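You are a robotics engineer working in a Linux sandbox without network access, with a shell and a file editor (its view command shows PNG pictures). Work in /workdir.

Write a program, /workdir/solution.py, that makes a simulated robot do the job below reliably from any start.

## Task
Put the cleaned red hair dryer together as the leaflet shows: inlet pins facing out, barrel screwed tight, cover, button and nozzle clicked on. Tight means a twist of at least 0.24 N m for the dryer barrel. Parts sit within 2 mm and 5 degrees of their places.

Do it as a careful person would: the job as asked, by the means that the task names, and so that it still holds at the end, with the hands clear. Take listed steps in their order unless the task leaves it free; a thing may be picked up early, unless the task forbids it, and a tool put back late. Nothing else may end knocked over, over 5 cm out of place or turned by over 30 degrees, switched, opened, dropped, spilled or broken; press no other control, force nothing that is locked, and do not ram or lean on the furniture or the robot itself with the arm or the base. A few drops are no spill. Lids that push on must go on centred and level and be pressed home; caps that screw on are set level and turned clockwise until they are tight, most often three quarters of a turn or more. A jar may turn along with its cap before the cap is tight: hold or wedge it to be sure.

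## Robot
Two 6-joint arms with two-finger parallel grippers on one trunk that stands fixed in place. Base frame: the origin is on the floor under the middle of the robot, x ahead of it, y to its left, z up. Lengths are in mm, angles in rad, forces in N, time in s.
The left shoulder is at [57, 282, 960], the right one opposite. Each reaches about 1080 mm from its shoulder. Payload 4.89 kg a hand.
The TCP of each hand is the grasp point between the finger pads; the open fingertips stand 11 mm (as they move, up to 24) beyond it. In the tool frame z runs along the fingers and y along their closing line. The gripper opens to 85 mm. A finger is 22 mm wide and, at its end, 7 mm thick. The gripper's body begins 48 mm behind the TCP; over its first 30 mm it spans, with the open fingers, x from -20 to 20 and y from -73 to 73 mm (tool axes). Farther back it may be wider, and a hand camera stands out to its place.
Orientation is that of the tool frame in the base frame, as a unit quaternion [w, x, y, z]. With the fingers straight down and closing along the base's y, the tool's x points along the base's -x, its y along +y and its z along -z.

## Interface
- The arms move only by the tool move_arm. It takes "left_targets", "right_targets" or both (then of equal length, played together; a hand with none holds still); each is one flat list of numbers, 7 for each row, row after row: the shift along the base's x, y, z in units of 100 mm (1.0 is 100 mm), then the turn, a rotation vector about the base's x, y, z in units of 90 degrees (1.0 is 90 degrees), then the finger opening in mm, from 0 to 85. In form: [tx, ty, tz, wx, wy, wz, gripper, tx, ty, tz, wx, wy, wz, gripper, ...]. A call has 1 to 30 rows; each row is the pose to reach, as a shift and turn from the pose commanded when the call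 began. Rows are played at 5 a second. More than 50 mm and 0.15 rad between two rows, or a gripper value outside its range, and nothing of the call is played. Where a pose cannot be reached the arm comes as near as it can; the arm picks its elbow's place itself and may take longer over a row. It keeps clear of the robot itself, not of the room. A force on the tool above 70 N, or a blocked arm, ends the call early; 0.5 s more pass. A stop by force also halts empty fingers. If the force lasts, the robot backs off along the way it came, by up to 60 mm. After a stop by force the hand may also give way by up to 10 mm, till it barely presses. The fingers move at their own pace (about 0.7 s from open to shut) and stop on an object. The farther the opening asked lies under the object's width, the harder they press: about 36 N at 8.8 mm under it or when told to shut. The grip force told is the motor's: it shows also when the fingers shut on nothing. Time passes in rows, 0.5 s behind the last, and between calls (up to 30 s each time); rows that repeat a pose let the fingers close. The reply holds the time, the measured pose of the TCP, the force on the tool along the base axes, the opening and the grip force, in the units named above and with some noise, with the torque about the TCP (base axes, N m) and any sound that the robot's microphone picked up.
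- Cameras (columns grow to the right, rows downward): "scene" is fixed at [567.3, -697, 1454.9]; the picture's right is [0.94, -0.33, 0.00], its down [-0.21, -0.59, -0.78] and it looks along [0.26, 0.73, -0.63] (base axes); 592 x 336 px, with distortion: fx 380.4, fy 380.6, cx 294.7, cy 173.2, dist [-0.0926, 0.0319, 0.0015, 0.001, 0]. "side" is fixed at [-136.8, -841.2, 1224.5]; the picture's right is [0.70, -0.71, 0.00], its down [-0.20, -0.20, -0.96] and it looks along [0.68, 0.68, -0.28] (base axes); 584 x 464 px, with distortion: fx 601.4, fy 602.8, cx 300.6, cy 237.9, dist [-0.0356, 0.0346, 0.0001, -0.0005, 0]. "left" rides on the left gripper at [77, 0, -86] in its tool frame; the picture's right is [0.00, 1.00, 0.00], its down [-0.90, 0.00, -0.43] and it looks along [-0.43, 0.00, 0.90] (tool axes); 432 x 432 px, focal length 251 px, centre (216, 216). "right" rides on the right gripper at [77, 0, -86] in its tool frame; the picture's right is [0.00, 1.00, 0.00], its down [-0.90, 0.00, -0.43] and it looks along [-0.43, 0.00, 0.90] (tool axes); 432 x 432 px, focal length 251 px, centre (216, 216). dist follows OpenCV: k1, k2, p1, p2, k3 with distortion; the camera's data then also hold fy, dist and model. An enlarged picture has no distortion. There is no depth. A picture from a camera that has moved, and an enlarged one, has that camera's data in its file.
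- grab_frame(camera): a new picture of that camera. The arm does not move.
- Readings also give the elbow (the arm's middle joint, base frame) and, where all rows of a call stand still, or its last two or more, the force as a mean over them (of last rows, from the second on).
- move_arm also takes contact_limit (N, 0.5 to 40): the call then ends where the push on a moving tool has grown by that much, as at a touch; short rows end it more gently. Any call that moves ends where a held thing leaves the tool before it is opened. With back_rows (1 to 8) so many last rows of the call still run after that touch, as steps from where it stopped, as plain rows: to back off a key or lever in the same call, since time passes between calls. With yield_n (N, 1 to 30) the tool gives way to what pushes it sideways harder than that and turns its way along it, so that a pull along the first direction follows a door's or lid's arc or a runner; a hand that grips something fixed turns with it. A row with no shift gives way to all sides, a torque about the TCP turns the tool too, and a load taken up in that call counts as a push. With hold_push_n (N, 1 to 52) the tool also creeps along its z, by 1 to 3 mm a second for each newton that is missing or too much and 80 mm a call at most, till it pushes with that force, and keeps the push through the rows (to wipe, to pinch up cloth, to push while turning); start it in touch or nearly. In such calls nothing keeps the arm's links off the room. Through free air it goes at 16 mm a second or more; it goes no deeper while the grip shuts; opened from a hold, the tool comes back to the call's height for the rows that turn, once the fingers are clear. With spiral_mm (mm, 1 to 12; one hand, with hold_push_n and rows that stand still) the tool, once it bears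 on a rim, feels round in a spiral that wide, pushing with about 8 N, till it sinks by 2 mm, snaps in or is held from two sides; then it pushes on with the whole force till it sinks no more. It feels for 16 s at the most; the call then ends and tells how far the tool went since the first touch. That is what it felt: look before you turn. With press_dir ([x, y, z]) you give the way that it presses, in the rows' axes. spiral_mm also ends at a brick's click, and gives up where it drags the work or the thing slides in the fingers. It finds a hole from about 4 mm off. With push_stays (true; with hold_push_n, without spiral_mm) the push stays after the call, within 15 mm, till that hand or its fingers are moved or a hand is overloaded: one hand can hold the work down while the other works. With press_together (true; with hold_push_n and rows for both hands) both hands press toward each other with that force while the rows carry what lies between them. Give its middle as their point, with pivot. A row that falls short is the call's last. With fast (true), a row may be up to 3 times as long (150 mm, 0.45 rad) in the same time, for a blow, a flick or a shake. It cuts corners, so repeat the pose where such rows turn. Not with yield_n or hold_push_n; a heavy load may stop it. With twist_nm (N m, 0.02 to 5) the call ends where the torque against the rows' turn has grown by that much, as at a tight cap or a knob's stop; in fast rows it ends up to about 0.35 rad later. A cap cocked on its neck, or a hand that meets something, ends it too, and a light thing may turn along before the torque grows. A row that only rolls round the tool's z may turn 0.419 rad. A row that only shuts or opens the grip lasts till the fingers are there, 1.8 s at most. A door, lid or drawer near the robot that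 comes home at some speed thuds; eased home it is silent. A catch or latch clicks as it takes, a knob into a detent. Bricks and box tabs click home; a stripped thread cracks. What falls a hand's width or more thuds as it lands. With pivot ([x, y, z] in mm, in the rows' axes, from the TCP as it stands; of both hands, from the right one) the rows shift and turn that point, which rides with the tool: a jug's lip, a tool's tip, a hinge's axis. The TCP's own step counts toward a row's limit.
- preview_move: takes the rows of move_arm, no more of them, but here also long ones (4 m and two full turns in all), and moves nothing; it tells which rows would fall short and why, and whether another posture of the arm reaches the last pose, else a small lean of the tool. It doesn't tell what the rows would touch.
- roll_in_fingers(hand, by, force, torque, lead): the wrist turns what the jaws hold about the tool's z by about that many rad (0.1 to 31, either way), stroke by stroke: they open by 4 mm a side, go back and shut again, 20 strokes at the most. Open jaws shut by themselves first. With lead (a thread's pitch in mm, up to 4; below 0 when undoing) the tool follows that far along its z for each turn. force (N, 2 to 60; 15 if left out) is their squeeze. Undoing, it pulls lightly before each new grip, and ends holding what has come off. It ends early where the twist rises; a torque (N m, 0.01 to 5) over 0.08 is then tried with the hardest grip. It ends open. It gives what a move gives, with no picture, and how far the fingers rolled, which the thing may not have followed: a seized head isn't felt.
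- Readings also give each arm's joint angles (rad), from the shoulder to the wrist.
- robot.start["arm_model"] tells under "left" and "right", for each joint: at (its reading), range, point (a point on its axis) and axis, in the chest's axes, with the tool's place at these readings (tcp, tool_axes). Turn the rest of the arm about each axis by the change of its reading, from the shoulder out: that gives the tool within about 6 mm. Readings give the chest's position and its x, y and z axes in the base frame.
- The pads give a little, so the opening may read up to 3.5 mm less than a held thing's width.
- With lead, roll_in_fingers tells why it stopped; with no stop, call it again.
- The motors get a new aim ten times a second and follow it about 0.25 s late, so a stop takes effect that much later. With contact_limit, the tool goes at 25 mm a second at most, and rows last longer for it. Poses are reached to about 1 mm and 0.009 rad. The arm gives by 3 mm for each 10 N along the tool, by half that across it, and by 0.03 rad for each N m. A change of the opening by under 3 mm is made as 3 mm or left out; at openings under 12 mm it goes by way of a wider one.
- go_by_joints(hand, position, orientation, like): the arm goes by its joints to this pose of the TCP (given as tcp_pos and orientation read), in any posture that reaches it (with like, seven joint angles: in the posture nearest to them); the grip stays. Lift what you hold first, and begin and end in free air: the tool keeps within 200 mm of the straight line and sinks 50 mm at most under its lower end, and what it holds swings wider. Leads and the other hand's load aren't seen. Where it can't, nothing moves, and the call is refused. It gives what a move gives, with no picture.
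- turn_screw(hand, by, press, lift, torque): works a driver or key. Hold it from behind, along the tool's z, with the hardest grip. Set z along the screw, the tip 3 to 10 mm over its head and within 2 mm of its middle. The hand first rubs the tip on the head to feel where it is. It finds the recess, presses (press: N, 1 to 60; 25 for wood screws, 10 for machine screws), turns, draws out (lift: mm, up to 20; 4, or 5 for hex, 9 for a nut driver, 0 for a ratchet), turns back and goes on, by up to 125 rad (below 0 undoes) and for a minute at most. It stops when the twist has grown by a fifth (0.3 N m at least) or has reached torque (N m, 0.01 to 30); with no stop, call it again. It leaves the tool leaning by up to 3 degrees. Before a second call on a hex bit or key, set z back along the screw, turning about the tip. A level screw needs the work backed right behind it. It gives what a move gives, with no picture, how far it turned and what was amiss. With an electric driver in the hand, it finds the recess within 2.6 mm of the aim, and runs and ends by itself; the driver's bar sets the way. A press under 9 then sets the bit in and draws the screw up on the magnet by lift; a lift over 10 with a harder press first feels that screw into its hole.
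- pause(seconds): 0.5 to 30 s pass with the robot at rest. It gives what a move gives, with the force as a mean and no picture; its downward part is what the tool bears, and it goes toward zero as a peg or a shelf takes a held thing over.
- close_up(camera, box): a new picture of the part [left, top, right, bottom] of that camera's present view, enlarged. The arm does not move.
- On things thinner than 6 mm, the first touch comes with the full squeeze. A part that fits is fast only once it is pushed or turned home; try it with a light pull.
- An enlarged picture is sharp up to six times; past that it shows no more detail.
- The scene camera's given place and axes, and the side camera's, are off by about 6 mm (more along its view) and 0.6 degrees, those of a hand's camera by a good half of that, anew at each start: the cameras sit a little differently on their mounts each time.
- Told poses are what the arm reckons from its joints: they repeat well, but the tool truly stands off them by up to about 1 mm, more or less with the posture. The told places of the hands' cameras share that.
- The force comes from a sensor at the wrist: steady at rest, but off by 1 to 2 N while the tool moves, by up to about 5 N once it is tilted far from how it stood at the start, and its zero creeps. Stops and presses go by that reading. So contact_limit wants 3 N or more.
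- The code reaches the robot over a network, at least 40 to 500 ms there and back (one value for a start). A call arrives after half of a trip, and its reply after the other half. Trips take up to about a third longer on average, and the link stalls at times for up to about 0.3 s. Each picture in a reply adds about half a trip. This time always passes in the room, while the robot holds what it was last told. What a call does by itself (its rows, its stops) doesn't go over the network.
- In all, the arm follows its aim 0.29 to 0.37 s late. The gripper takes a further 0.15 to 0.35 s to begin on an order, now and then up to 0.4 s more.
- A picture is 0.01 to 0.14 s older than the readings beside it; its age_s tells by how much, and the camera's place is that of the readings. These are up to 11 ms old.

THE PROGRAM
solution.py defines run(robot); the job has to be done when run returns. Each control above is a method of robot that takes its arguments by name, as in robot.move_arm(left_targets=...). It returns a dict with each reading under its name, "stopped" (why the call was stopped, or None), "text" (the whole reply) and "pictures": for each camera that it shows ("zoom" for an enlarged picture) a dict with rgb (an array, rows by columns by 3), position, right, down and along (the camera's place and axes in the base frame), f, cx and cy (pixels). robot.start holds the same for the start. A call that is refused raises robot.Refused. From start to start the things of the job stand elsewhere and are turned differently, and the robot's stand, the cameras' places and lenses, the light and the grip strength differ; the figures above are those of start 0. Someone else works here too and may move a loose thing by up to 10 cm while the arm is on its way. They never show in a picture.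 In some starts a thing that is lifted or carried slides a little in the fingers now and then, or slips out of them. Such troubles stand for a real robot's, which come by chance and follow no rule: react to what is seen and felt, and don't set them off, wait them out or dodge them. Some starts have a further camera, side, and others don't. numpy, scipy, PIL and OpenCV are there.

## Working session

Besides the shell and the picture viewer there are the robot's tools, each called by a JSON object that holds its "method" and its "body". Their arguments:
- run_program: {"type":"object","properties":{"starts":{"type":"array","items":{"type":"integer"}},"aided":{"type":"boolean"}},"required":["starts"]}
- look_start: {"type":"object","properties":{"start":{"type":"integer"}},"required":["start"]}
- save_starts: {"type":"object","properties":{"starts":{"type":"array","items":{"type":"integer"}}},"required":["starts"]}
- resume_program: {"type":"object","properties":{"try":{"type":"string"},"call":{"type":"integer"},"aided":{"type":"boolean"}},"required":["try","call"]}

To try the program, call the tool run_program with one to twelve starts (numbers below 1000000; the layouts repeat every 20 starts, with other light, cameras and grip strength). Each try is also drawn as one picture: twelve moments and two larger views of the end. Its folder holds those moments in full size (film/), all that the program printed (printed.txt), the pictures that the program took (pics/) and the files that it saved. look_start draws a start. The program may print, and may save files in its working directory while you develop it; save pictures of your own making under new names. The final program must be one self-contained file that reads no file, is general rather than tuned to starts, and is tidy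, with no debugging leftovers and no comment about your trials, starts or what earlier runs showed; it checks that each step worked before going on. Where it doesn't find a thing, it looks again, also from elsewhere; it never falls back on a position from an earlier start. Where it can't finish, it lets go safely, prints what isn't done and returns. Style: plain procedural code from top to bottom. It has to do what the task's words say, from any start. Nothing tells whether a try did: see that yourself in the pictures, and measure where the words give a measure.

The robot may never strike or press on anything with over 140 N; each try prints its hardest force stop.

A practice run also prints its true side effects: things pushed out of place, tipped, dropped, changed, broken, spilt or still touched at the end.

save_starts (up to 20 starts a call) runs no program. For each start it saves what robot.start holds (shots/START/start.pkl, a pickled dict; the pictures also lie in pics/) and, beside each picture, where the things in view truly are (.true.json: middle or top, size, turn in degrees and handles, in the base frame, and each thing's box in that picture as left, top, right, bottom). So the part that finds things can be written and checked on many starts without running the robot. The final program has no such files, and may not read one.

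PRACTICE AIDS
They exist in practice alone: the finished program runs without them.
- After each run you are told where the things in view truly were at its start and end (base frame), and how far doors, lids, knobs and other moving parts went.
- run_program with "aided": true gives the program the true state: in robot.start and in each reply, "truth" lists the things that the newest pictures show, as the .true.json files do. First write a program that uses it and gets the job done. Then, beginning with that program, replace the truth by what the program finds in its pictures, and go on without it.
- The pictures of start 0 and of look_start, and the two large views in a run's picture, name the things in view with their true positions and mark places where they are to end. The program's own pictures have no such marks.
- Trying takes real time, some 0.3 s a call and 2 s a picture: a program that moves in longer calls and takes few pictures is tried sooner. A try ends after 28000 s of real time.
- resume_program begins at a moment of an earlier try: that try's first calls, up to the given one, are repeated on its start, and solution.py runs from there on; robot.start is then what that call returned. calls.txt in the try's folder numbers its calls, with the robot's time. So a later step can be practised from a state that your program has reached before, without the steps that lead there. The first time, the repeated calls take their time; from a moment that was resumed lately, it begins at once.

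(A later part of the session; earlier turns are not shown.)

View /workdir/pics/m.png

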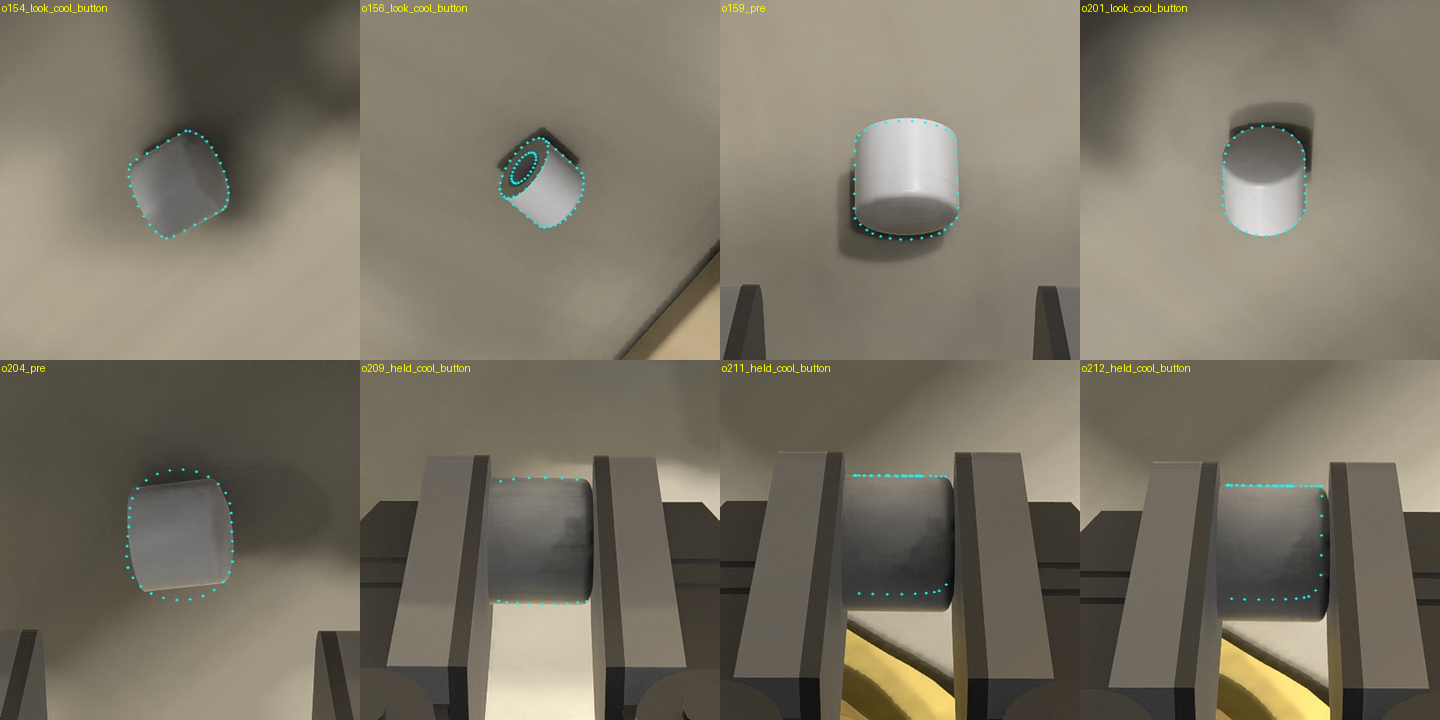

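```bash
cd /workdir && wc -l src/*.py && cat src/00_head.py src/10_mesh.py src/20_parts.py
```

```text
   88 src/00_head.py
   82 src/10_mesh.py
  182 src/20_parts.py
  136 src/30_vision.py
   92 src/40_arm.py
  152 src/50_world.py
  254 src/55_search.py
  172 src/60_motion.py
  206 src/70_plan.py
  152 src/75_look.py
  295 src/80_handle.py
   96 src/90_main.py
 1907 total
"""Assembles the red hair dryer in the order of its leaflet.

Parts are found in the hand cameras by matching small edge models, stood upright where they lie or are out of
reach, measured again in the fingers, fitted by feel and checked by eye. Lengths are in mm, angles in degrees.
"""
from functools import lru_cache
from itertools import product

import cv2
import numpy as np
from scipy.spatial.transform import Rotation

HANDS = ("left", "right")
X, Y, Z = np.eye(3)


# ---------------------------------------------------------------- poses (4 x 4 matrices)

def unit(v):
    v = np.asarray(v, float)
    return v / (np.linalg.norm(v, axis=-1, keepdims=True) + 1e-12)


def shift(x=0.0, y=0.0, z=0.0):
    pose = np.eye(4)
    pose[:3, 3] = x, y, z
    return pose


def spin(rotvec):
    """A turn about the origin, given as a rotation vector in rad."""
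    pose = np.eye(4)
    pose[:3, :3] = cv2.Rodrigues(np.asarray(rotvec, float))[0]
    return pose


def turn(axis, degrees):
    return spin(unit(axis) * np.radians(degrees))


def about(point, motion):
    """The same motion with its centre moved to the point."""
    return shift(*point) @ motion @ shift(*-np.asarray(point, float))


def placed(pose, point):
    pose = pose.copy()
    pose[:3, 3] = point
    return pose


def inv(pose):
    return np.linalg.inv(pose)


def apply(pose, points):
    return np.asarray(points) @ pose[:3, :3].T + pose[:3, 3]


def rotvec_between(start, end):
    return Rotation.from_matrix(end[:3, :3] @ start[:3, :3].T).as_rotvec()


def angle(a, b):
    return np.degrees(np.arccos(np.clip(unit(a) @ unit(b), -1, 1)))


def heading(v):
    return np.degrees(np.arctan2(v[1], v[0]))


def align(a, b):
    """The shortest turn that takes direction a to direction b."""
    axis = np.cross(unit(a), unit(b))
    if np.linalg.norm(axis) < 1e-6:
        axis = np.cross(a, X if abs(unit(a)[0]) < 0.9 else Y)
    return turn(axis, angle(a, b))


def levelled(pose):
    """The pose with its small tilt taken out."""
    return about(pose[:3, 3], align(pose[:3, 2], Z)) @ pose


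def between(start, end, share):
    pose = spin(rotvec_between(start, end) * share) @ start
    return placed(pose, start[:3, 3] + share * (end[:3, 3] - start[:3, 3]))


# ---------------------------------------------------------------- shapes

def circle(radius, z, x=0.0, y=0.0, n=40):
    a = np.arange(n) * 2 * np.pi / n
    return np.stack([x + radius * np.cos(a), y + radius * np.sin(a), np.full(n, float(z))], 1)


def loft(colour, rings):
    """A skin over closed rings of points. Outside is on the right as the rings follow each other."""
    a = np.array(rings, float)
    b = np.roll(a, -1, 1)
    normal = unit(np.cross(b[1:] - a[:-1], a[1:] - b[:-1]))
    faces = np.concatenate([np.stack([a[:-1], b[:-1], b[1:]], 2), np.stack([a[:-1], b[1:], a[1:]], 2)])
    lengthwise = np.stack([a[:-1], a[1:], normal, np.roll(normal, 1, 1)], 2)
    round_about = np.stack([a[1:-1], b[1:-1], normal[:-1], normal[1:]], 2)
    edges = np.concatenate([lengthwise, round_about]).reshape(-1, 4, 3)
    return dict(colour=colour, faces=faces.reshape(-1, 3, 3), edges=edges, drawn=False)


def lathe(colour, profile, x=0.0, y=0.0, n=40):
    """A round solid from (radius, height) pairs that run from below, up the outside and inward over the top."""
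    return loft(colour, [circle(r, z, x, y, n) for r, z in profile])


def tube(colour, inner, outer, low, high, x=0.0, y=0.0, n=40):
    profile = [(inner, low), (outer, low), (outer, high), (inner, high)]
    return lathe(colour, profile + ([(inner, low), (outer, low)] if inner else []), x, y, n)


def block(colour, xs, ys, zs, bevel=0.0):
    def ring(inset, z):
        (x0, x1), (y0, y1), c = np.add(xs, (inset, -inset)), np.add(ys, (inset, -inset)), bevel - inset
        corners = [(x0 + c, y0), (x1 - c, y0), (x1, y0 + c), (x1, y1 - c), (x1 - c, y1), (x0 + c, y1), (x0, y1 - c),
                   (x0, y0 + c)]
        return [(x, y, z) for x, y in corners[::1 if bevel else 2]]

    low, high = zs
    sides = [ring(0, low + bevel), ring(0, high - bevel)]
    if bevel:
        sides = [ring(bevel, low)] + sides + [ring(bevel, high)]
    caps = [[(np.mean(xs), np.mean(ys), z)] * len(sides[0]) for z in zs]
    return loft(colour, caps[:1] + sides + caps[1:])


def mark(ring, normal=Z):
    """A closed line that shows on a flat face: a hole's or a slot's rim, or the border of a colour."""
    normals = np.broadcast_to(normal, ring.shape)
    return dict(colour=None, faces=np.zeros((0, 3, 3)), drawn=True,
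                edges=np.stack([ring, np.roll(ring, -1, 0), normals, normals], 1))


def moved(pose, solid):
    edges = np.concatenate([apply(pose, solid["edges"][:, :2]), solid["edges"][:, 2:] @ pose[:3, :3].T], 1)
    return dict(solid, faces=apply(pose, solid["faces"]), edges=edges)


def shape(*solids, spacing=2.5):
    """Joins solids, and spreads sample points over their edges and their faces."""
    edges = np.concatenate([s["edges"] for s in solids])
    drawn = np.concatenate([np.full(len(s["edges"]), s["drawn"]) for s in solids])
    length = np.linalg.norm(edges[:, 1] - edges[:, 0], axis=1)
    bend = np.sum(edges[:, 2] * edges[:, 3], 1)
    keep = (length > 0.7) & (drawn | (bend < 0.9999)) & (np.linalg.norm(edges[:, 2:], axis=2).min(1) > 0.5)
    edges, sharp, length = edges[keep], (drawn | (bend < 0.6))[keep], length[keep]
    count = np.ceil(length / spacing).astype(int)
    i = np.repeat(np.arange(len(edges)), count)
    share = (np.concatenate([np.arange(n) for n in count]) + 0.5) / count[i]
    step = edges[i, 1] - edges[i, 0]

    faces = np.concatenate([s["faces"] for s in solids])
    colours = np.concatenate([[s["colour"]] * len(s["faces"]) for s in solids])
    normals = np.cross(faces[:, 1] - faces[:, 0], faces[:, 2] - faces[:, 0])
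    area = np.linalg.norm(normals, axis=1) / 2
    faces, colours, normals, area = (v[area > 1e-3] for v in (faces, colours, unit(normals), area))
    j = np.searchsorted(np.cumsum(area), np.arange(2, area.sum(), 4.0))
    mix = np.random.default_rng(0).dirichlet((1, 1, 1), len(j))
    return dict(points=edges[i, 0] + share[:, None] * step, tangents=unit(step), normals=edges[i, 2:],
                sharp=sharp[i], length=(length / count)[i], faces=faces, face_normals=normals,
                corners=np.unique(faces.reshape(-1, 3).round(3), axis=0),
                skin=np.einsum("ij,ijk->ik", mix, faces[j]), skin_normals=normals[j], skin_colours=colours[j])


# ---------------------------------------------------------------- the dryer's parts, each upright on its own origin

BOARD_HALF, BOARD_MIDDLE, BOARD_THICKNESS = np.array([350.0, 115.0]), np.array([50.0, 55.0]), 12.0
LEAFLET_LEAN = 30.0


def housing_shape():
    walls = [block("red", (33, 164), ys, (10, 30)) for ys in ((-18, -15.5), (15.5, 18))]
    ribs = [block("black", xs, (-14.5, 14.5), (12, 29.4)) for xs in ((65.3, 66.3), (93.6, 98), (125.6, 132.2))]
    posts = [block("red", (160.6, 163.6), ys, (12, 30)) for ys in ((-14.5, -9.2), (9.2, 14.5))]
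    return shape(tube("red", 31.6, 37, 0, 48), tube("black", 31.6, 33.6, 48, 58),
                 lathe("red", [(3, 2), (3, 44), (1.1, 47), (0, 47)], n=16), lathe("grey", [(32, 3), (0, 3)]),
                 block("red", (36, 164), (-15.5, 15.5), (9.5, 12)), *walls, *ribs, *posts)


def board_shape():
    """The board's outline and the blocks of the nest on it, in the frame of the housing that they hold."""
    outline = np.array([(*(BOARD_MIDDLE + BOARD_HALF * corner), 0) for corner in ((-1, -1), (1, -1), (1, 1), (-1, 1))])
    round_body = [moved(turn(Z, a), block("tan", (38, 52), (-12, 12), (0, 26))) for a in (60, 180, 300)]
    by_handle = [block("tan", (121, 145), ys, (0, 26)) for ys in ((-25, -19), (19, 25))]
    foot = mark(outline - BOARD_THICKNESS * Z, np.array([-Y, X, Y, -X]))
    return shape(mark(outline), foot, *round_body, *by_handle)


def leaflet_shape():
    """The lowest row of the leaflet's pictures, as it leans back toward its x."""
    frames = [mark(np.array([(0, y, 8), (0, y + 80.6, 8), (0, y + 80.6, 95), (0, y, 95)]), -X)
              for y in np.arange(-201.5, 200, 161.2)]
    return shape(*[moved(turn(Y, LEAFLET_LEAN), solid) for solid in [block("paper", (0, 1), (-210, 210), (0, 95)), *frames]],
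                 spacing=5)


def switch_shape(colour):
    return shape(block(colour, (-12, 12), (-14, 14), (0, 26), 1.2),
                 lathe(colour, [(5.5, 26), (5.5, 35), (4.2, 37), (0, 37)], n=24))


def pins_shape():
    return shape(*[moved(shift(13, y, 13) @ turn(Y, 90), mark(circle(1.85, 0, n=8))) for y in (-4.4, 4.4)])


def button_shape():
    return shape(lathe("white", [(0, 8), (3.6, 8), (3.6, 0), (7, 0), (7, 10.8), (5.8, 12), (0, 12)], n=24))


def cover_shape():
    return shape(block("red", (-62, 62), (-18, 18), (0, 11)), tube("white", 0, 2.75, 11, 18.5, -45.7, 0, 16),
                 mark(circle(6.4, 11, -22, 0, 24)), mark(circle(6.4, 11, 10, 0, 24)))


def guard_shape():
    rings = [tube("grey", r - 1, r + 1, 1.5, 1.6) for r in (11.9, 16.4, 20.9, 25.4, 29.3)]
    return shape(tube("grey", 3.5, 7.5, 0, 10.8, n=24), *rings)


def fan_shape():
    blade = block("white", (7, 28), (-8, 8), (-0.4, 0.4))
    blades = [moved(turn(Z, k * 360 / 7) @ shift(z=5.2) @ turn(X, 37.5), blade) for k in range(7)]
    return shape(tube("white", 3.5, 7.5, 0, 20.5, n=24), *blades)


def motor_shape():
    return shape(lathe("black", [(0, 0), (31, 0), (31, 5.5), (33.4, 5.5), (33.4, 7.6), (0, 7.6)]),
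                 lathe("grey", [(14.1, 7.6), (14.1, 34), (12, 36.8), (0, 36.8)]),
                 mark(circle(10.4, 36.8)), *[mark(circle(r, 7.6)) for r in (26.4, 22.1, 18.1)])


def coil_shape():
    fins = [moved(turn(Z, a), block("tan", (-18.7, 18.7), (-0.7, 0.7), (33.5, 66))) for a in (0, 60, 120)]
    return shape(tube("grey", 0, 19, 0, 33.5), tube("tan", 17, 18.6, 37, 59.5), *fins)


def barrel_shape():
    outside = [(34, 0), (37, 0), (37, 15), (27, 40), (26.9, 90), (24.7, 90), (24.7, 102), (23.1, 102)]
    bands = [mark(circle(37.1, z), unit(circle(1, 0))) for z in (3.2, 11)]
    return shape(lathe("red", outside + [(23.1, 40), (34, 12), (34, 0), (37, 0)]), *bands)


def grille_shape():
    profile = [(0, 0), (22.5, 0), (22.5, 6), (24.7, 6), (24.7, 7.6), (7, 7.6), (7, 17), (5.6, 19), (2.8, 19.9), (0, 20)]
    return shape(lathe("grey", profile), *[mark(circle(r, 7.6)) for r in (19.6, 16.2, 13.9, 11.7)])


def nozzle_shape():
    unit_ring = circle(1, 0)
    oval = np.sign(unit_ring) * np.abs(unit_ring) ** 0.4
    outer, inner = oval * (33, 6.6, 0) + 66 * Z, oval * (31.4, 5, 0) + 66 * Z
    mouth = [circle(25.2, 0), circle(28.2, 0)]
    return shape(loft("black", mouth + [circle(28.2, 27.5), outer, inner, circle(25.2, 27.5)] + mouth))


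def pinch(anchor, width, depths, fitting=(), axis=Y):
    """A place to hold a part: the fingers close along the axis, with their tips some depth beyond the anchor.

    The fitting depths are those at which, held from above, it can be put into its seat.
    """
    return dict(anchor=np.array(anchor, float), width=width, depths=depths, fitting=fitting, axis=axis)


def part(model, seat, top, pinches, base="housing", folds=0, repeat=0, lying=(), alike=(), sign=None, stops=(),
         joint="loose", snug=0.0, drop=0.0):
    """Describes a part.

    seat: its place in the housing's frame, which has x along the handle; base is the part that centres it there.
    top: the point that is touched or pressed once it is in, and the opening of the fingers for that.
    folds: in how many ways it fits its seat in a full turn about its axis; 0 if in any.
    repeat: the turn about its axis after which it looks the same; 0 if it always does.
    lying: the turns that take it from upright to its other ways of resting.
    alike: the turns after which it looks nearly the same.
    sign: a small feature on one face, the turns that nothing else tells apart, and the contrast that proves it.
    stops: the tilts at which it may be let go when it can't be stood upright at once.
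    joint: how it is made fast: loose, push, click or screw.
    snug: how far over its seat it begins to resist.
    drop: how far over its seat it is let go.
    """
    return dict(model=model, seat=shift(*seat), top=top, pinches=pinches, base=base, folds=folds, repeat=repeat,
                rests=[np.eye(4), *lying], alike=[np.eye(4), *alike], sign=sign, stops=stops, joint=joint, snug=snug,
                drop=drop)


def turns_about(height, *turns):
    return [about(height * Z, turn(axis, degrees)) for axis, degrees in turns]


def switch(colour, x):
    return part(switch_shape(colour), (x, 0, 12), ((0, 0, 26), 15),
                [pinch((0, 0, 13), 28, (4, 0, -4), [-6]), pinch((0, 0, 13), 24, (4, 0, -4), axis=X)],
                folds=2, repeat=180, lying=[turn(Y, 90), turn(X, 90)], stops=[90],
                alike=[about(13 * Z, align(Z, up) @ turn(Z, yaw)) for up in (X, -X, Y, -Y, Z, -Z) for yaw in (0, 90)])


def disc_part(model, seat, hub, rim, overturned, **more):
    """A flat round part with a hub; hub and rim are (height, width), overturned is its tilt with the hub down."""
    pinches = [pinch((0, 0, hub[0]), hub[1], (4.5, 3, 1.5), (4.5, 3)), pinch((0, 0, rim[0]), rim[1], (5, 3, 1.5))]
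    return part(model, (0, 0, seat), ((0, 0, model["corners"][:, 2].max()), 8 * (seat < 50)), pinches,
                lying=[turn(Y, overturned), turn(Y, 180)], stops=(40, 55, 66), **more)


PARTS = {
    "cord inlet": part(shape(block("black", (-13, 13), (-14, 14), (0, 26), 1.2)), (146.4, 0, 12), ((0, 0, 26), 0),
                       [pinch((0, 0, 13), 28, (4, 0, -4), [-6]), pinch((0, 0, 13), 26, (4, 0, -4), [-6], X),
                        pinch((0, 0, 13), 26, (4, 0, -4), axis=Z)],
                       folds=1, repeat=180, lying=[turn(X, 90)], alike=turns_about(13, (Z, 90), (X, 90)),
                       sign=(pins_shape(), turns_about(13, (Y, 0), (Z, 180), (Y, 90), (Y, -90)), 0.13), stops=[90]),
    "fan switch": switch("blue", 111.8),
    "heat switch": switch("yellow", 80),
    "handle cover": part(cover_shape(), (102, 0, 30), ((32, 0, 11.7), 0),
                         [pinch((x, 0, 7), 36, (4.5, 3, 1.5, 0, -2), (4.5, 3, 1.5) * (abs(x) < 30))
                          for x in (0, -20, 20, -48, 48)],
                         folds=1, repeat=360, lying=[turn(X, 90), turn(X, -90), turn(Y, -176)],
                         alike=turns_about(5.5, (Z, 180), (X, 180), (Y, 180)), stops=(30, 45, 60), joint="click",
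                         snug=2.4),
    "cool button": part(button_shape(), (56.5, 0, 41.9), ((0, 0, 12), 0),
                        [pinch((0, 0, 7.5), 14, (4.5, 2.5, 0), (4.5, 2.5))], "handle cover",
                        sign=(shape(mark(circle(3.6, 0, n=24), -Z)), turns_about(6, (Y, 0), (Y, 180)), 0.07),
                        lying=[turn(Y, 90)], stops=[90], joint="click", snug=1.5),
    "lint filter": disc_part(shape(tube("green", 7.5, 30.3, 0, 4.4), tube("white", 3.5, 7.5, 0, 14.4, n=24)), 4.4,
                             (11, 15), (2.2, 60.6), 156, joint="push", snug=34, drop=7),
    "hair guard": disc_part(guard_shape(), 19, (8, 15), (1, 60.6), 158,
                            alike=[shift(*step) for step in np.vstack([circle(2.2, 0, n=8), 2 * Z, -2 * Z])]),
    "fan wheel": disc_part(fan_shape(), 30, (17, 15), (5, 56), 153, repeat=360 / 7),
    "dryer motor": part(motor_shape(), (0, 0, 52.5), ((0, 0, 36.2), 0),
                        [pinch((0, 0, 27), 28.2, (12, 8, 4), (12, 8)), pinch((0, 0, 5), 66.8, (8, 4))],
                        lying=[turn(Y, 125), turn(Y, 180)], stops=(25, 40, 125)),
    "heater coil": part(coil_shape(), (0, 0, 60), ((0, 0, 66), 0), [pinch((0, 0, 28), 38, (8, 4), [4])], "dryer motor",
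                        repeat=60, lying=[turn(Y, 90)], stops=[90]),
    "heat sleeve": part(shape(tube("tan", 20.2, 21.8, 0, 70)), (0, 0, 60), ((0, 0, 70), 36),
                        [pinch((0, 0, 50), 43.6, (10, 6), [6])], "heater coil", lying=[turn(Y, 90)]),
    "dryer barrel": part(barrel_shape(), (0, 0, 48), ((0, 0, 102), 42),
                         [pinch((0, 0, 72), 54, (14, 8), [8]), pinch((0, 0, 58), 54, [14])],
                         lying=[turn(Y, 98), turn(Y, 90), turn(Y, 180)], stops=[98], joint="screw", snug=6.4, drop=6.4),
    "front grille": disc_part(grille_shape(), 144, (14, 14), (5, 49.4), 148, base="dryer barrel"),
    "dryer nozzle": part(nozzle_shape(), (0, 0, 138), ((0, 0, 66), 8),
                         [pinch((0, 0, 20), 56.4, (8, 4), (8, 4), turn(Z, a)[:3, 1]) for a in (0, 20, -20, 40, -40)]
                         + [pinch((0, 0, 14), 56.4, (8, 4), axis=X), pinch((0, 0, 58), 66, (14, 8), axis=X)],
                         "dryer barrel", folds=2, repeat=180, lying=[turn(X, 90), turn(X, 120), turn(Y, 95)],
                         stops=(20, 90), joint="click", snug=10),
}
MODELS = {name: p["model"] for name, p in PARTS.items()}
MODELS.update(housing=housing_shape(), board=board_shape(), leaflet=leaflet_shape(),
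              sheet=shape(moved(turn(Y, LEAFLET_LEAN), block("paper", (0, 3), (-212, 212), (-6, 297))), spacing=20))
```

```bash
cd /workdir && cat src/30_vision.py src/40_arm.py src/50_world.py
```

```text
# ---------------------------------------------------------------- measuring a shape's pose in pictures

LEVEL, FLAT = (0.02, 0.02, 0.02, 1e6, 1e6, 0.02), (0.02, 0.02, 1e6, 1e6, 1e6, 0.02)  # what a fit may not change


def make_view(picture, eye):
    """A picture with its slopes (in 0.01 % a pixel), and the pose of its camera (x right, y down, z ahead)."""
    rgb = np.asarray(picture["rgb"], np.uint8)
    smooth = cv2.GaussianBlur(np.log(rgb + np.float32(12)), (0, 0), 1.0)
    gx, gy = (cv2.Sobel(smooth, cv2.CV_32F, dx, 1 - dx, scale=1250).round().astype(np.int16) for dx in (1, 0))
    return dict(eye=eye, f=picture["f"], centre=np.array([picture["cx"], picture["cy"]]), rgb=rgb, gx=gx, gy=gy,
                grain=max(40.0, float(np.median(np.linalg.norm(gx[::2, ::2], axis=2)))), screens=[])


def seen_in(frame, view):
    """The same view, with its poses given in another frame."""
    back = inv(frame)
    return dict(view, eye=back @ view["eye"], screens=[(model, back @ pose) for model, pose in view["screens"]])


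def pixels(view, points):
    q = apply(inv(view["eye"]), points)
    return view["centre"] + view["f"] * q[..., :2] / np.maximum(q[..., 2:], 1.0)


def in_picture(view, uv, border=3):
    return np.all((uv > border) & (uv < np.array(view["rgb"].shape[1::-1]) - border), axis=-1)


def sample(image, uv):
    """The image's values at an array (rows, columns, 2) of pixel positions."""
    return cv2.remap(image, (uv - 0.5).astype(np.float32), None, cv2.INTER_LINEAR, borderMode=cv2.BORDER_CONSTANT)


def hidden(model, eye, points, slack=1.0):
    """Which points lie behind the model as seen from the eye; all in the model's frame."""
    faces = model["faces"][np.sum(model["face_normals"] * (eye - model["faces"][:, 0]), 1) > 0] - eye
    rays = points - eye
    reach = np.linalg.norm(rays, axis=1)
    rays = rays / reach[:, None]
    sides = np.cross(faces, np.roll(faces, -1, 1))
    ray, face = np.nonzero((rays @ sides[:, 0].T < 0) & (rays @ sides[:, 1].T < 0) & (rays @ sides[:, 2].T < 0))
    normal = sides[face].sum(1)
    depth = np.sum(normal * faces[face, 0], 1) / np.sum(normal * rays[ray], 1)
    result = np.zeros(len(points), bool)
    result[ray[(depth > 0) & (depth < reach[ray] - slack)]] = True
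    return result


def screened(view, points, others=()):
    """Which points are out of the picture, or behind the gripper or other (model, pose) pairs."""
    eye = view["eye"][:3, 3]
    result = ~in_picture(view, pixels(view, points))
    for model, pose in list(view["screens"]) + list(others):
        back = inv(pose)
        result |= hidden(model, apply(back, eye), apply(back, points))
    return result


def outline(model, pose, eye):
    """Indices of the edge samples that show from the eye: creases that face it, and silhouettes."""
    eye = apply(inv(pose), eye)
    facing = np.einsum("ijk,ik->ij", model["normals"], eye - model["points"]) > 0
    i = np.nonzero((facing[:, 0] != facing[:, 1]) | (model["sharp"] & facing[:, 0]))[0]
    lifted = model["points"][i] + 0.25 * unit(model["normals"][i].sum(1))
    return i[~hidden(model, eye, lifted, 0.3)]


def edge_matches(model, pose, view, span, others=()):
    """Looks across each visible model edge, span mm to either side, for edges in the picture.

    Gives the points, the directions of search, the points' weights, and offsets and strengths of what was found.
    """
    eye = view["eye"][:3, 3]
    i = outline(model, pose, eye)
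    i = i[~screened(view, apply(pose, model["points"][i]), others)]
    if len(i) < 5:
        return None
    points, tangents = apply(pose, model["points"][i]), model["tangents"][i] @ pose[:3, :3].T
    across = np.cross(unit(points - eye), tangents)
    weight = model["length"][i] * np.linalg.norm(across, axis=1)
    across = unit(across)
    step = 0.8 * np.linalg.norm(points.mean(0) - eye) / view["f"]
    offsets = np.arange(-int(span / step) - 2, int(span / step) + 3) * step
    uv = pixels(view, points)
    along = unit(pixels(view, points + 0.1 * tangents) - uv)[:, None, :, None]
    line = uv[:, None] + offsets[None, :, None] * (pixels(view, points + 0.1 * across) - uv)[:, None] * 10
    gx, gy = sample(view["gx"], line), sample(view["gy"], line)
    strength = np.linalg.norm(gy * along[:, :, 0] - gx * along[:, :, 1], axis=2)
    askew = np.linalg.norm(gx * along[:, :, 0] + gy * along[:, :, 1], axis=2)
    before, here, after = strength[:, :-2], strength[:, 1:-1], strength[:, 2:]
    peak = (here > before) & (here >= after)
    found = offsets[1:-1] + step * peak * 0.5 * (after - before) / np.maximum(2 * here - before - after, 1e-9)
    clean = peak * np.maximum(0, here - 1.5 * askew[:, 1:-1] - view["grain"])
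    return points, across, weight, found, clean / (clean + 3 * view["grain"])


def pull(match, drift, width):
    """For each point, the offset of the picture's edge that it most likely belongs to, and how sure that is."""
    _, _, weight, found, strength = match
    likely = strength * np.exp(-0.5 * ((found - drift[:, None]) / width) ** 2)
    keen = likely ** 3
    return np.sum(keen * found, 1) / (keen.sum(1) + 1e-12) - drift, weight * likely.max(1)


def agreement(model, pose, views, others=(), width=0.45):
    """The share of the model's visible edges that the pictures confirm."""
    confirmed, total = 0.0, 30.0
    for view in views:
        match = edge_matches(model, pose, view, 3 * width, others)
        if match:
            confirmed += pull(match, np.zeros(len(match[0])), width)[1].sum()
            total += match[2].sum()
    return confirmed / total


def fit(model, pose, views, others=(), widths=(3.0, 1.6, 0.8, 0.4), stiff=(0.02,) * 6):
    """Moves the model till its edges lie on those in the pictures. Stiff holds back shifts and turns (x, y, z)."""
    for width in widths:
        matches = [m for m in (edge_matches(model, pose, v, 3 * width, others) for v in views) if m]
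        if not matches:
            break
        pivot = apply(pose, model["corners"].mean(0))
        levers = [np.hstack([m[1], np.cross(m[0] - pivot, m[1]) / 30]) for m in matches]
        change = np.zeros(6)
        for _ in range(5):
            left, right = np.diag(stiff) * 1.0, -np.multiply(stiff, change)
            for match, lever in zip(matches, levers):
                offset, trust = pull(match, lever @ change, width)
                left += lever.T @ (lever * trust[:, None])
                right += lever.T @ (offset * trust)
            change += np.linalg.solve(left, right)
        pose = shift(*change[:3]) @ about(pivot, spin(change[3:] / 30)) @ pose
    return pose


# ---------------------------------------------------------------- the arms

DOWN = turn(Y, 180)  # fingers straight down, closing along the base's y
CAMERA = shift(77, 0, -86) @ turn(Y, -25.45) @ turn(Z, 90)  # in the tool's frame, as built
EYE = {hand: CAMERA for hand in HANDS}  # the same, as measured
UPPER_ARM, FOREARM, WRIST_OFFSET, WRIST_LINK, HAND_LENGTH = 425.0, 392.0, 134.0, 100.0, 242.0
MAX_SPAN, MAX_ROLL = 809.0, 163.0


def side(hand):
    return 1.0 if hand == "left" else -1.0


def shoulder(hand):
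    return np.array([60.0, 420.0 * side(hand), 960.0])


def posture(hand, tool):
    """Inverse kinematics: the roll joint's angle and the places of elbow and wrist, or None if out of reach."""
    wrist = tool[:3, 3] - HAND_LENGTH * tool[:3, 2] - shoulder(hand)
    distance = np.hypot(wrist[0], wrist[1])
    if distance < 300:
        return None
    swing = np.arctan2(wrist[1], wrist[0]) + side(hand) * np.arcsin(WRIST_OFFSET / distance)
    out, across = np.array([np.cos(swing), np.sin(swing), 0]), np.array([-np.sin(swing), np.cos(swing), 0])
    link = unit(np.cross(tool[:3, 2], across))
    bend = wrist - WRIST_LINK * link
    u, z = bend @ out, bend[2]
    span = np.hypot(u, z)
    roll = heading([-link @ tool[:3, 0], -link @ tool[:3, 1]])
    if not 330 < span < MAX_SPAN or abs(tool[:3, 2] @ across) > 0.9 or abs(roll) > MAX_ROLL or link @ out < -0.1:
        return None
    lift = np.arctan2(z, u) + np.arccos((span ** 2 + UPPER_ARM ** 2 - FOREARM ** 2) / (2 * span * UPPER_ARM))
    elbow = UPPER_ARM * (np.cos(lift) * out + np.sin(lift) * Z)
    forearm_end = u * out + z * Z
    joints = [wrist, bend, forearm_end, 0.7 * forearm_end + 0.3 * elbow, 0.35 * forearm_end + 0.65 * elbow, elbow]
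    return dict(roll=roll, span=span, joints=np.array(joints) + shoulder(hand))


def tip_length(opening):
    """How far the fingertips stand beyond the TCP."""
    return float(np.interp(opening, (14, 28, 42, 55, 70, 85), (24.6, 24.0, 22.6, 20.3, 16.6, 11.6)))


def gripper_boxes(opening):
    """The hand as boxes in the tool's frame: rows of low and high corners, with the two pads first."""
    half, tip = opening / 2, tip_length(opening)
    finger = [((-11, half, tip - 38), (11, half + 6.7, tip)), ((-8, half + 6.7, tip - 44), (8, half + 14, tip - 6)),
              ((-14, half + 2, tip - 58), (14, half + 35, tip - 43))]
    for share in (0.17, 0.5, 0.83):
        y, z = half + 8 + share * (5 - half), tip - 45 - share * (tip + 37)
        finger.append(((-20, y - 10, z - 11), (20, y + 10, z + 11)))
        y, z = half + 28 + share * (38 - half), tip - 52 - share * (22 + tip + 0.25 * opening)
        finger.append(((-14, y - 12, z - 11), (14, y + 9, z + 11)))
    right = np.array(finger, float)
    left = np.sort(right * (1, -1, 1), axis=1)
    body = [((-20, -43, -100), (20, 43, -49)), ((-38, -38, -200), (38, 38, -100)), ((62, -16, -122), (103, 16, -83)),
            ((38, -6, -132), (62, 6, -105)), ((-58, -20, -128), (-28, 20, -84))]
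    return np.concatenate([right[:1], left[:1], right[1:], left[1:], body])


@lru_cache(None)
def gripper_cloud(opening):
    """Points on the hand's outside, and the height each should keep over things."""
    points, height = [], []
    for k, (low, high) in enumerate(gripper_boxes(opening)):
        steps = np.ceil((high - low) / (4 if k < 2 else 9)).astype(int) + 1
        grid = np.stack(np.meshgrid(*[np.linspace(a, b, n) for a, b, n in zip(low, high, steps)]), -1).reshape(-1, 3)
        grid = grid[np.any(np.isclose(grid, low) | np.isclose(grid, high), axis=1)]
        if k < 2:  # the pads' tips are chamfered
            grid[:, 0] *= np.where(grid[:, 2] > high[2] - 1, 0.75, 1)
        points.append(grid)
        height.append(np.clip((tip_length(opening) - grid[:, 2]) / 8, 0.8, 8))
    return np.concatenate(points), np.concatenate(height)


@lru_cache(None)
def gripper_shape(opening):
    """What the hand hides from its own camera."""
    return shape(*[block("black", *zip(low - 0.8, high + 0.8)) for low, high in gripper_boxes(opening)[:-4]], spacing=20)



def open_pads_shape():
    """The two finger pads at the widest opening, each a rubber face on a backing."""
    face = np.array([(10.93, -25.93), (-10.93, -25.93), (-10.93, 8.31), (-8.02, 11.5), (8.02, 11.5), (10.93, 8.31)])

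    def slab(y0, y1):
        return loft("black", [[(k * x, y, k * z) for x, z in face] for y, k in ((y0, 0), (y0, 1), (y1, 1), (y1, 0))])

    return shape(slab(42.78, 44.31), slab(44.31, 49.44), slab(-44.31, -42.78), slab(-49.44, -44.31), spacing=1.5)

# ---------------------------------------------------------------- what stands where, and ways that keep clear of it

WHERE = {}  # the poses of the board, the housing and each part that has been found and is not in a hand
ASSEMBLED = ["housing"]
HELD = {}  # for a hand that holds a part: its name, and its pose in the tool's frame
CELL, GRID_ORIGIN, GRID_SIZE = 2.0, np.array([150.0, -900.0]), (600, 900)
ROOM = dict(table=740.0, fixed=np.full(GRID_SIZE, 860.0, np.float32))  # heights of all but the dryer's parts
MARGINS = (2, 4, 7, 12, 20)
TO_WALL, TO_TABLE_EDGE = 210.0, 140.0  # the room that is used beyond the board's left end, and in front of it


def loose_parts():
    return [name for name in WHERE if name in PARTS and name not in ASSEMBLED]


def skin_of(name, pose=None):
    return apply(WHERE[name] if pose is None else pose, MODELS[name]["skin"])


def middle_of(name, pose=None):
    corners = MODELS[name]["corners"]
    return apply(WHERE[name] if pose is None else pose, (corners.min(0) + corners.max(0)) / 2)


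def cells(points):
    index = ((points[..., :2] - GRID_ORIGIN) / CELL).astype(int)
    return np.clip(index[..., 0], 0, GRID_SIZE[0] - 1), np.clip(index[..., 1], 0, GRID_SIZE[1] - 1)


def grid_points():
    i, j = np.indices(GRID_SIZE)
    return np.stack([GRID_ORIGIN[0] + (i + 0.5) * CELL, GRID_ORIGIN[1] + (j + 0.5) * CELL, np.zeros(GRID_SIZE)], -1)


def disc(radius):
    n = int(round(radius / CELL))
    return cv2.getStructuringElement(cv2.MORPH_ELLIPSE, (2 * n + 1, 2 * n + 1))


def board_distance(points):
    """How far the points lie beyond the board's ends and its long sides; negative on the board."""
    return np.abs(apply(inv(WHERE["board"]), points)[..., :2] - BOARD_MIDDLE) - BOARD_HALF


def ground(points, grown=0.0):
    """The height of the board or the table under the points."""
    return ROOM["table"] + BOARD_THICKNESS * (board_distance(points).max(-1) < grown)


def settled(model, pose, grown=0.0):
    """The pose raised or lowered till the model rests on the board or the table."""
    points = apply(pose, np.concatenate([model["corners"], model["skin"][::6]]))
    return shift(z=np.max(ground(points, grown) - points[:, 2])) @ pose


def off_ground(model, pose):
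    """How far the model floats or is sunk, allowing for doubt about where the board ends."""
    low, high = (settled(model, pose, grown)[2, 3] for grown in (-4, 4))
    return abs(pose[2, 3] - np.clip(pose[2, 3], low, high))


def over_housing(point):
    x, y, _ = apply(inv(WHERE["housing"]), point)
    return np.hypot(x, y) < 42 or (0 < x < 168 and abs(y) < 22)


def relief(without=()):
    """Height maps of everything but the named parts: as it is, and widened by each margin and by the arm's radius."""
    heights = ROOM["fixed"].copy()
    for name, pose in WHERE.items():
        if name not in without:
            points = apply(pose, np.concatenate([MODELS[name]["skin"], MODELS[name]["points"]]))
            np.maximum.at(heights, cells(points), points[:, 2].astype(np.float32))
    heights = cv2.morphologyEx(heights, cv2.MORPH_CLOSE, np.ones((3, 3)))
    maps = {margin: cv2.dilate(heights, disc(margin)) for margin in MARGINS}
    return {0: heights, "arm": cv2.dilate(maps[20], disc(36)), **maps}


def over_loose_parts(maps):
    """The height maps filled up to the tallest loose part, since that may have been moved anywhere."""
    top = max([skin_of(name)[:, 2].max() for name in loose_parts()], default=0.0)
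    return {key: np.maximum(heights, np.float32(top - 8)) for key, heights in maps.items()}


def margin_of(points, maps):
    """The widest margin that all the points keep, sideways, from things as high as they are; 0 if none."""
    at = cells(points)
    return next((m for m in MARGINS[::-1] if np.all(points[:, 2] > maps[m][at])), 0)


def clearance(hand, tool, opening, maps, load=None, height=0.0):
    """The margin that the hand and its load keep in this pose; 0 if they would touch, or the arm can't get there."""
    arm = posture(hand, tool)
    if arm is None or np.any(arm["joints"][:, 2] - 62 < maps["arm"][cells(arm["joints"])]):
        return 0
    cloud, keep = gripper_cloud(round(opening))
    points = apply(tool, cloud) - np.outer(keep + height, Z)
    if load is not None:
        points = np.concatenate([points, apply(tool @ load[1], MODELS[load[0]]["skin"][::8]) + (2.5 - height) * Z])
    return margin_of(points, maps)


def leaning(tool):
    """Splits an orientation into a lean of the fingers from straight down, and a heading before that."""
    lean = align(-Z, tool[:3, 2])
    return rotvec_between(np.eye(4), lean), heading(-(inv(lean) @ tool)[:3, 0])


def sweep(hand, start, end, step=28.0, angle_step=7.0):
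    """Poses from start to end along a straight line, rolling the way round that the wrist allows."""
    (lean0, yaw0), (lean1, yaw1) = leaning(start), leaning(end)
    yaws = []
    for pose, yaw in ((start, yaw0), (end, yaw1)):
        middle = heading(pose[:3, 3] - shoulder(hand)) + 10 * side(hand)
        arm = posture(hand, pose)
        near = middle + arm["roll"] if arm else middle
        yaws.append(near + (yaw - near + 180) % 360 - 180)
    way = end[:3, 3] - start[:3, 3]
    amount = np.hypot(yaws[1] - yaws[0], np.degrees(np.linalg.norm(lean1 - lean0)))
    amount = max(amount, np.degrees(np.linalg.norm(rotvec_between(start, end))))
    count = int(max(np.linalg.norm(way) / step, amount * 1.15 / angle_step)) + 1
    return [placed(spin(lean0 + s * (lean1 - lean0)) @ turn(Z, yaws[0] + s * (yaws[1] - yaws[0])) @ DOWN,
                   start[:3, 3] + s * way) for s in np.arange(1, count + 1) / count]


def raised(hand, tool, height):
    """The pose with its TCP lifted to that height, drawn in toward the shoulder if the arm's reach needs it."""
    inward = unit((shoulder(hand) - tool[:3, 3]) * (1, 1, 0))
    lifted = shift(z=max(0.0, height - tool[2, 3])) @ tool
    options = [shift(*inward * d) @ lifted for d in range(0, 160, 6)]
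    return next((pose for pose in options if posture(hand, pose)), lifted)


def find_way(hand, start, goal, opening, maps, load=None):
    """Poses that go up and across, as low as keeps well clear, and poses that go down to the goal; or None."""
    high, lowest = over_loose_parts(maps), min(start[2, 3], goal[2, 3])
    best, best_margin = None, 0
    for height in [lowest] + [h for h in ROOM["table"] + np.arange(90, 400, 20) if h > lowest]:
        up, over = raised(hand, start, height), raised(hand, goal, height)
        across = sweep(hand, up, over)
        if any(clearance(hand, pose, opening, high, load, 16) < 12 for pose in across[::-1] + [up]):
            continue
        margins = [max(1, clearance(hand, pose, opening, maps, load)) for pose in sweep(hand, start, up, 12)[1:]]
        margins += [clearance(hand, pose, opening, maps, load) for pose in sweep(hand, over, goal, 12)[:-1]]
        if min(margins + [4]) > best_margin:
            rise = [] if np.allclose(start, up) else sweep(hand, start, up, 20)
            descent = [] if np.allclose(goal, over) else sweep(hand, over, goal, 12)
            best, best_margin = (rise + across, descent), min(margins + [4])
        if best_margin == 4:
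            break
    return best
```

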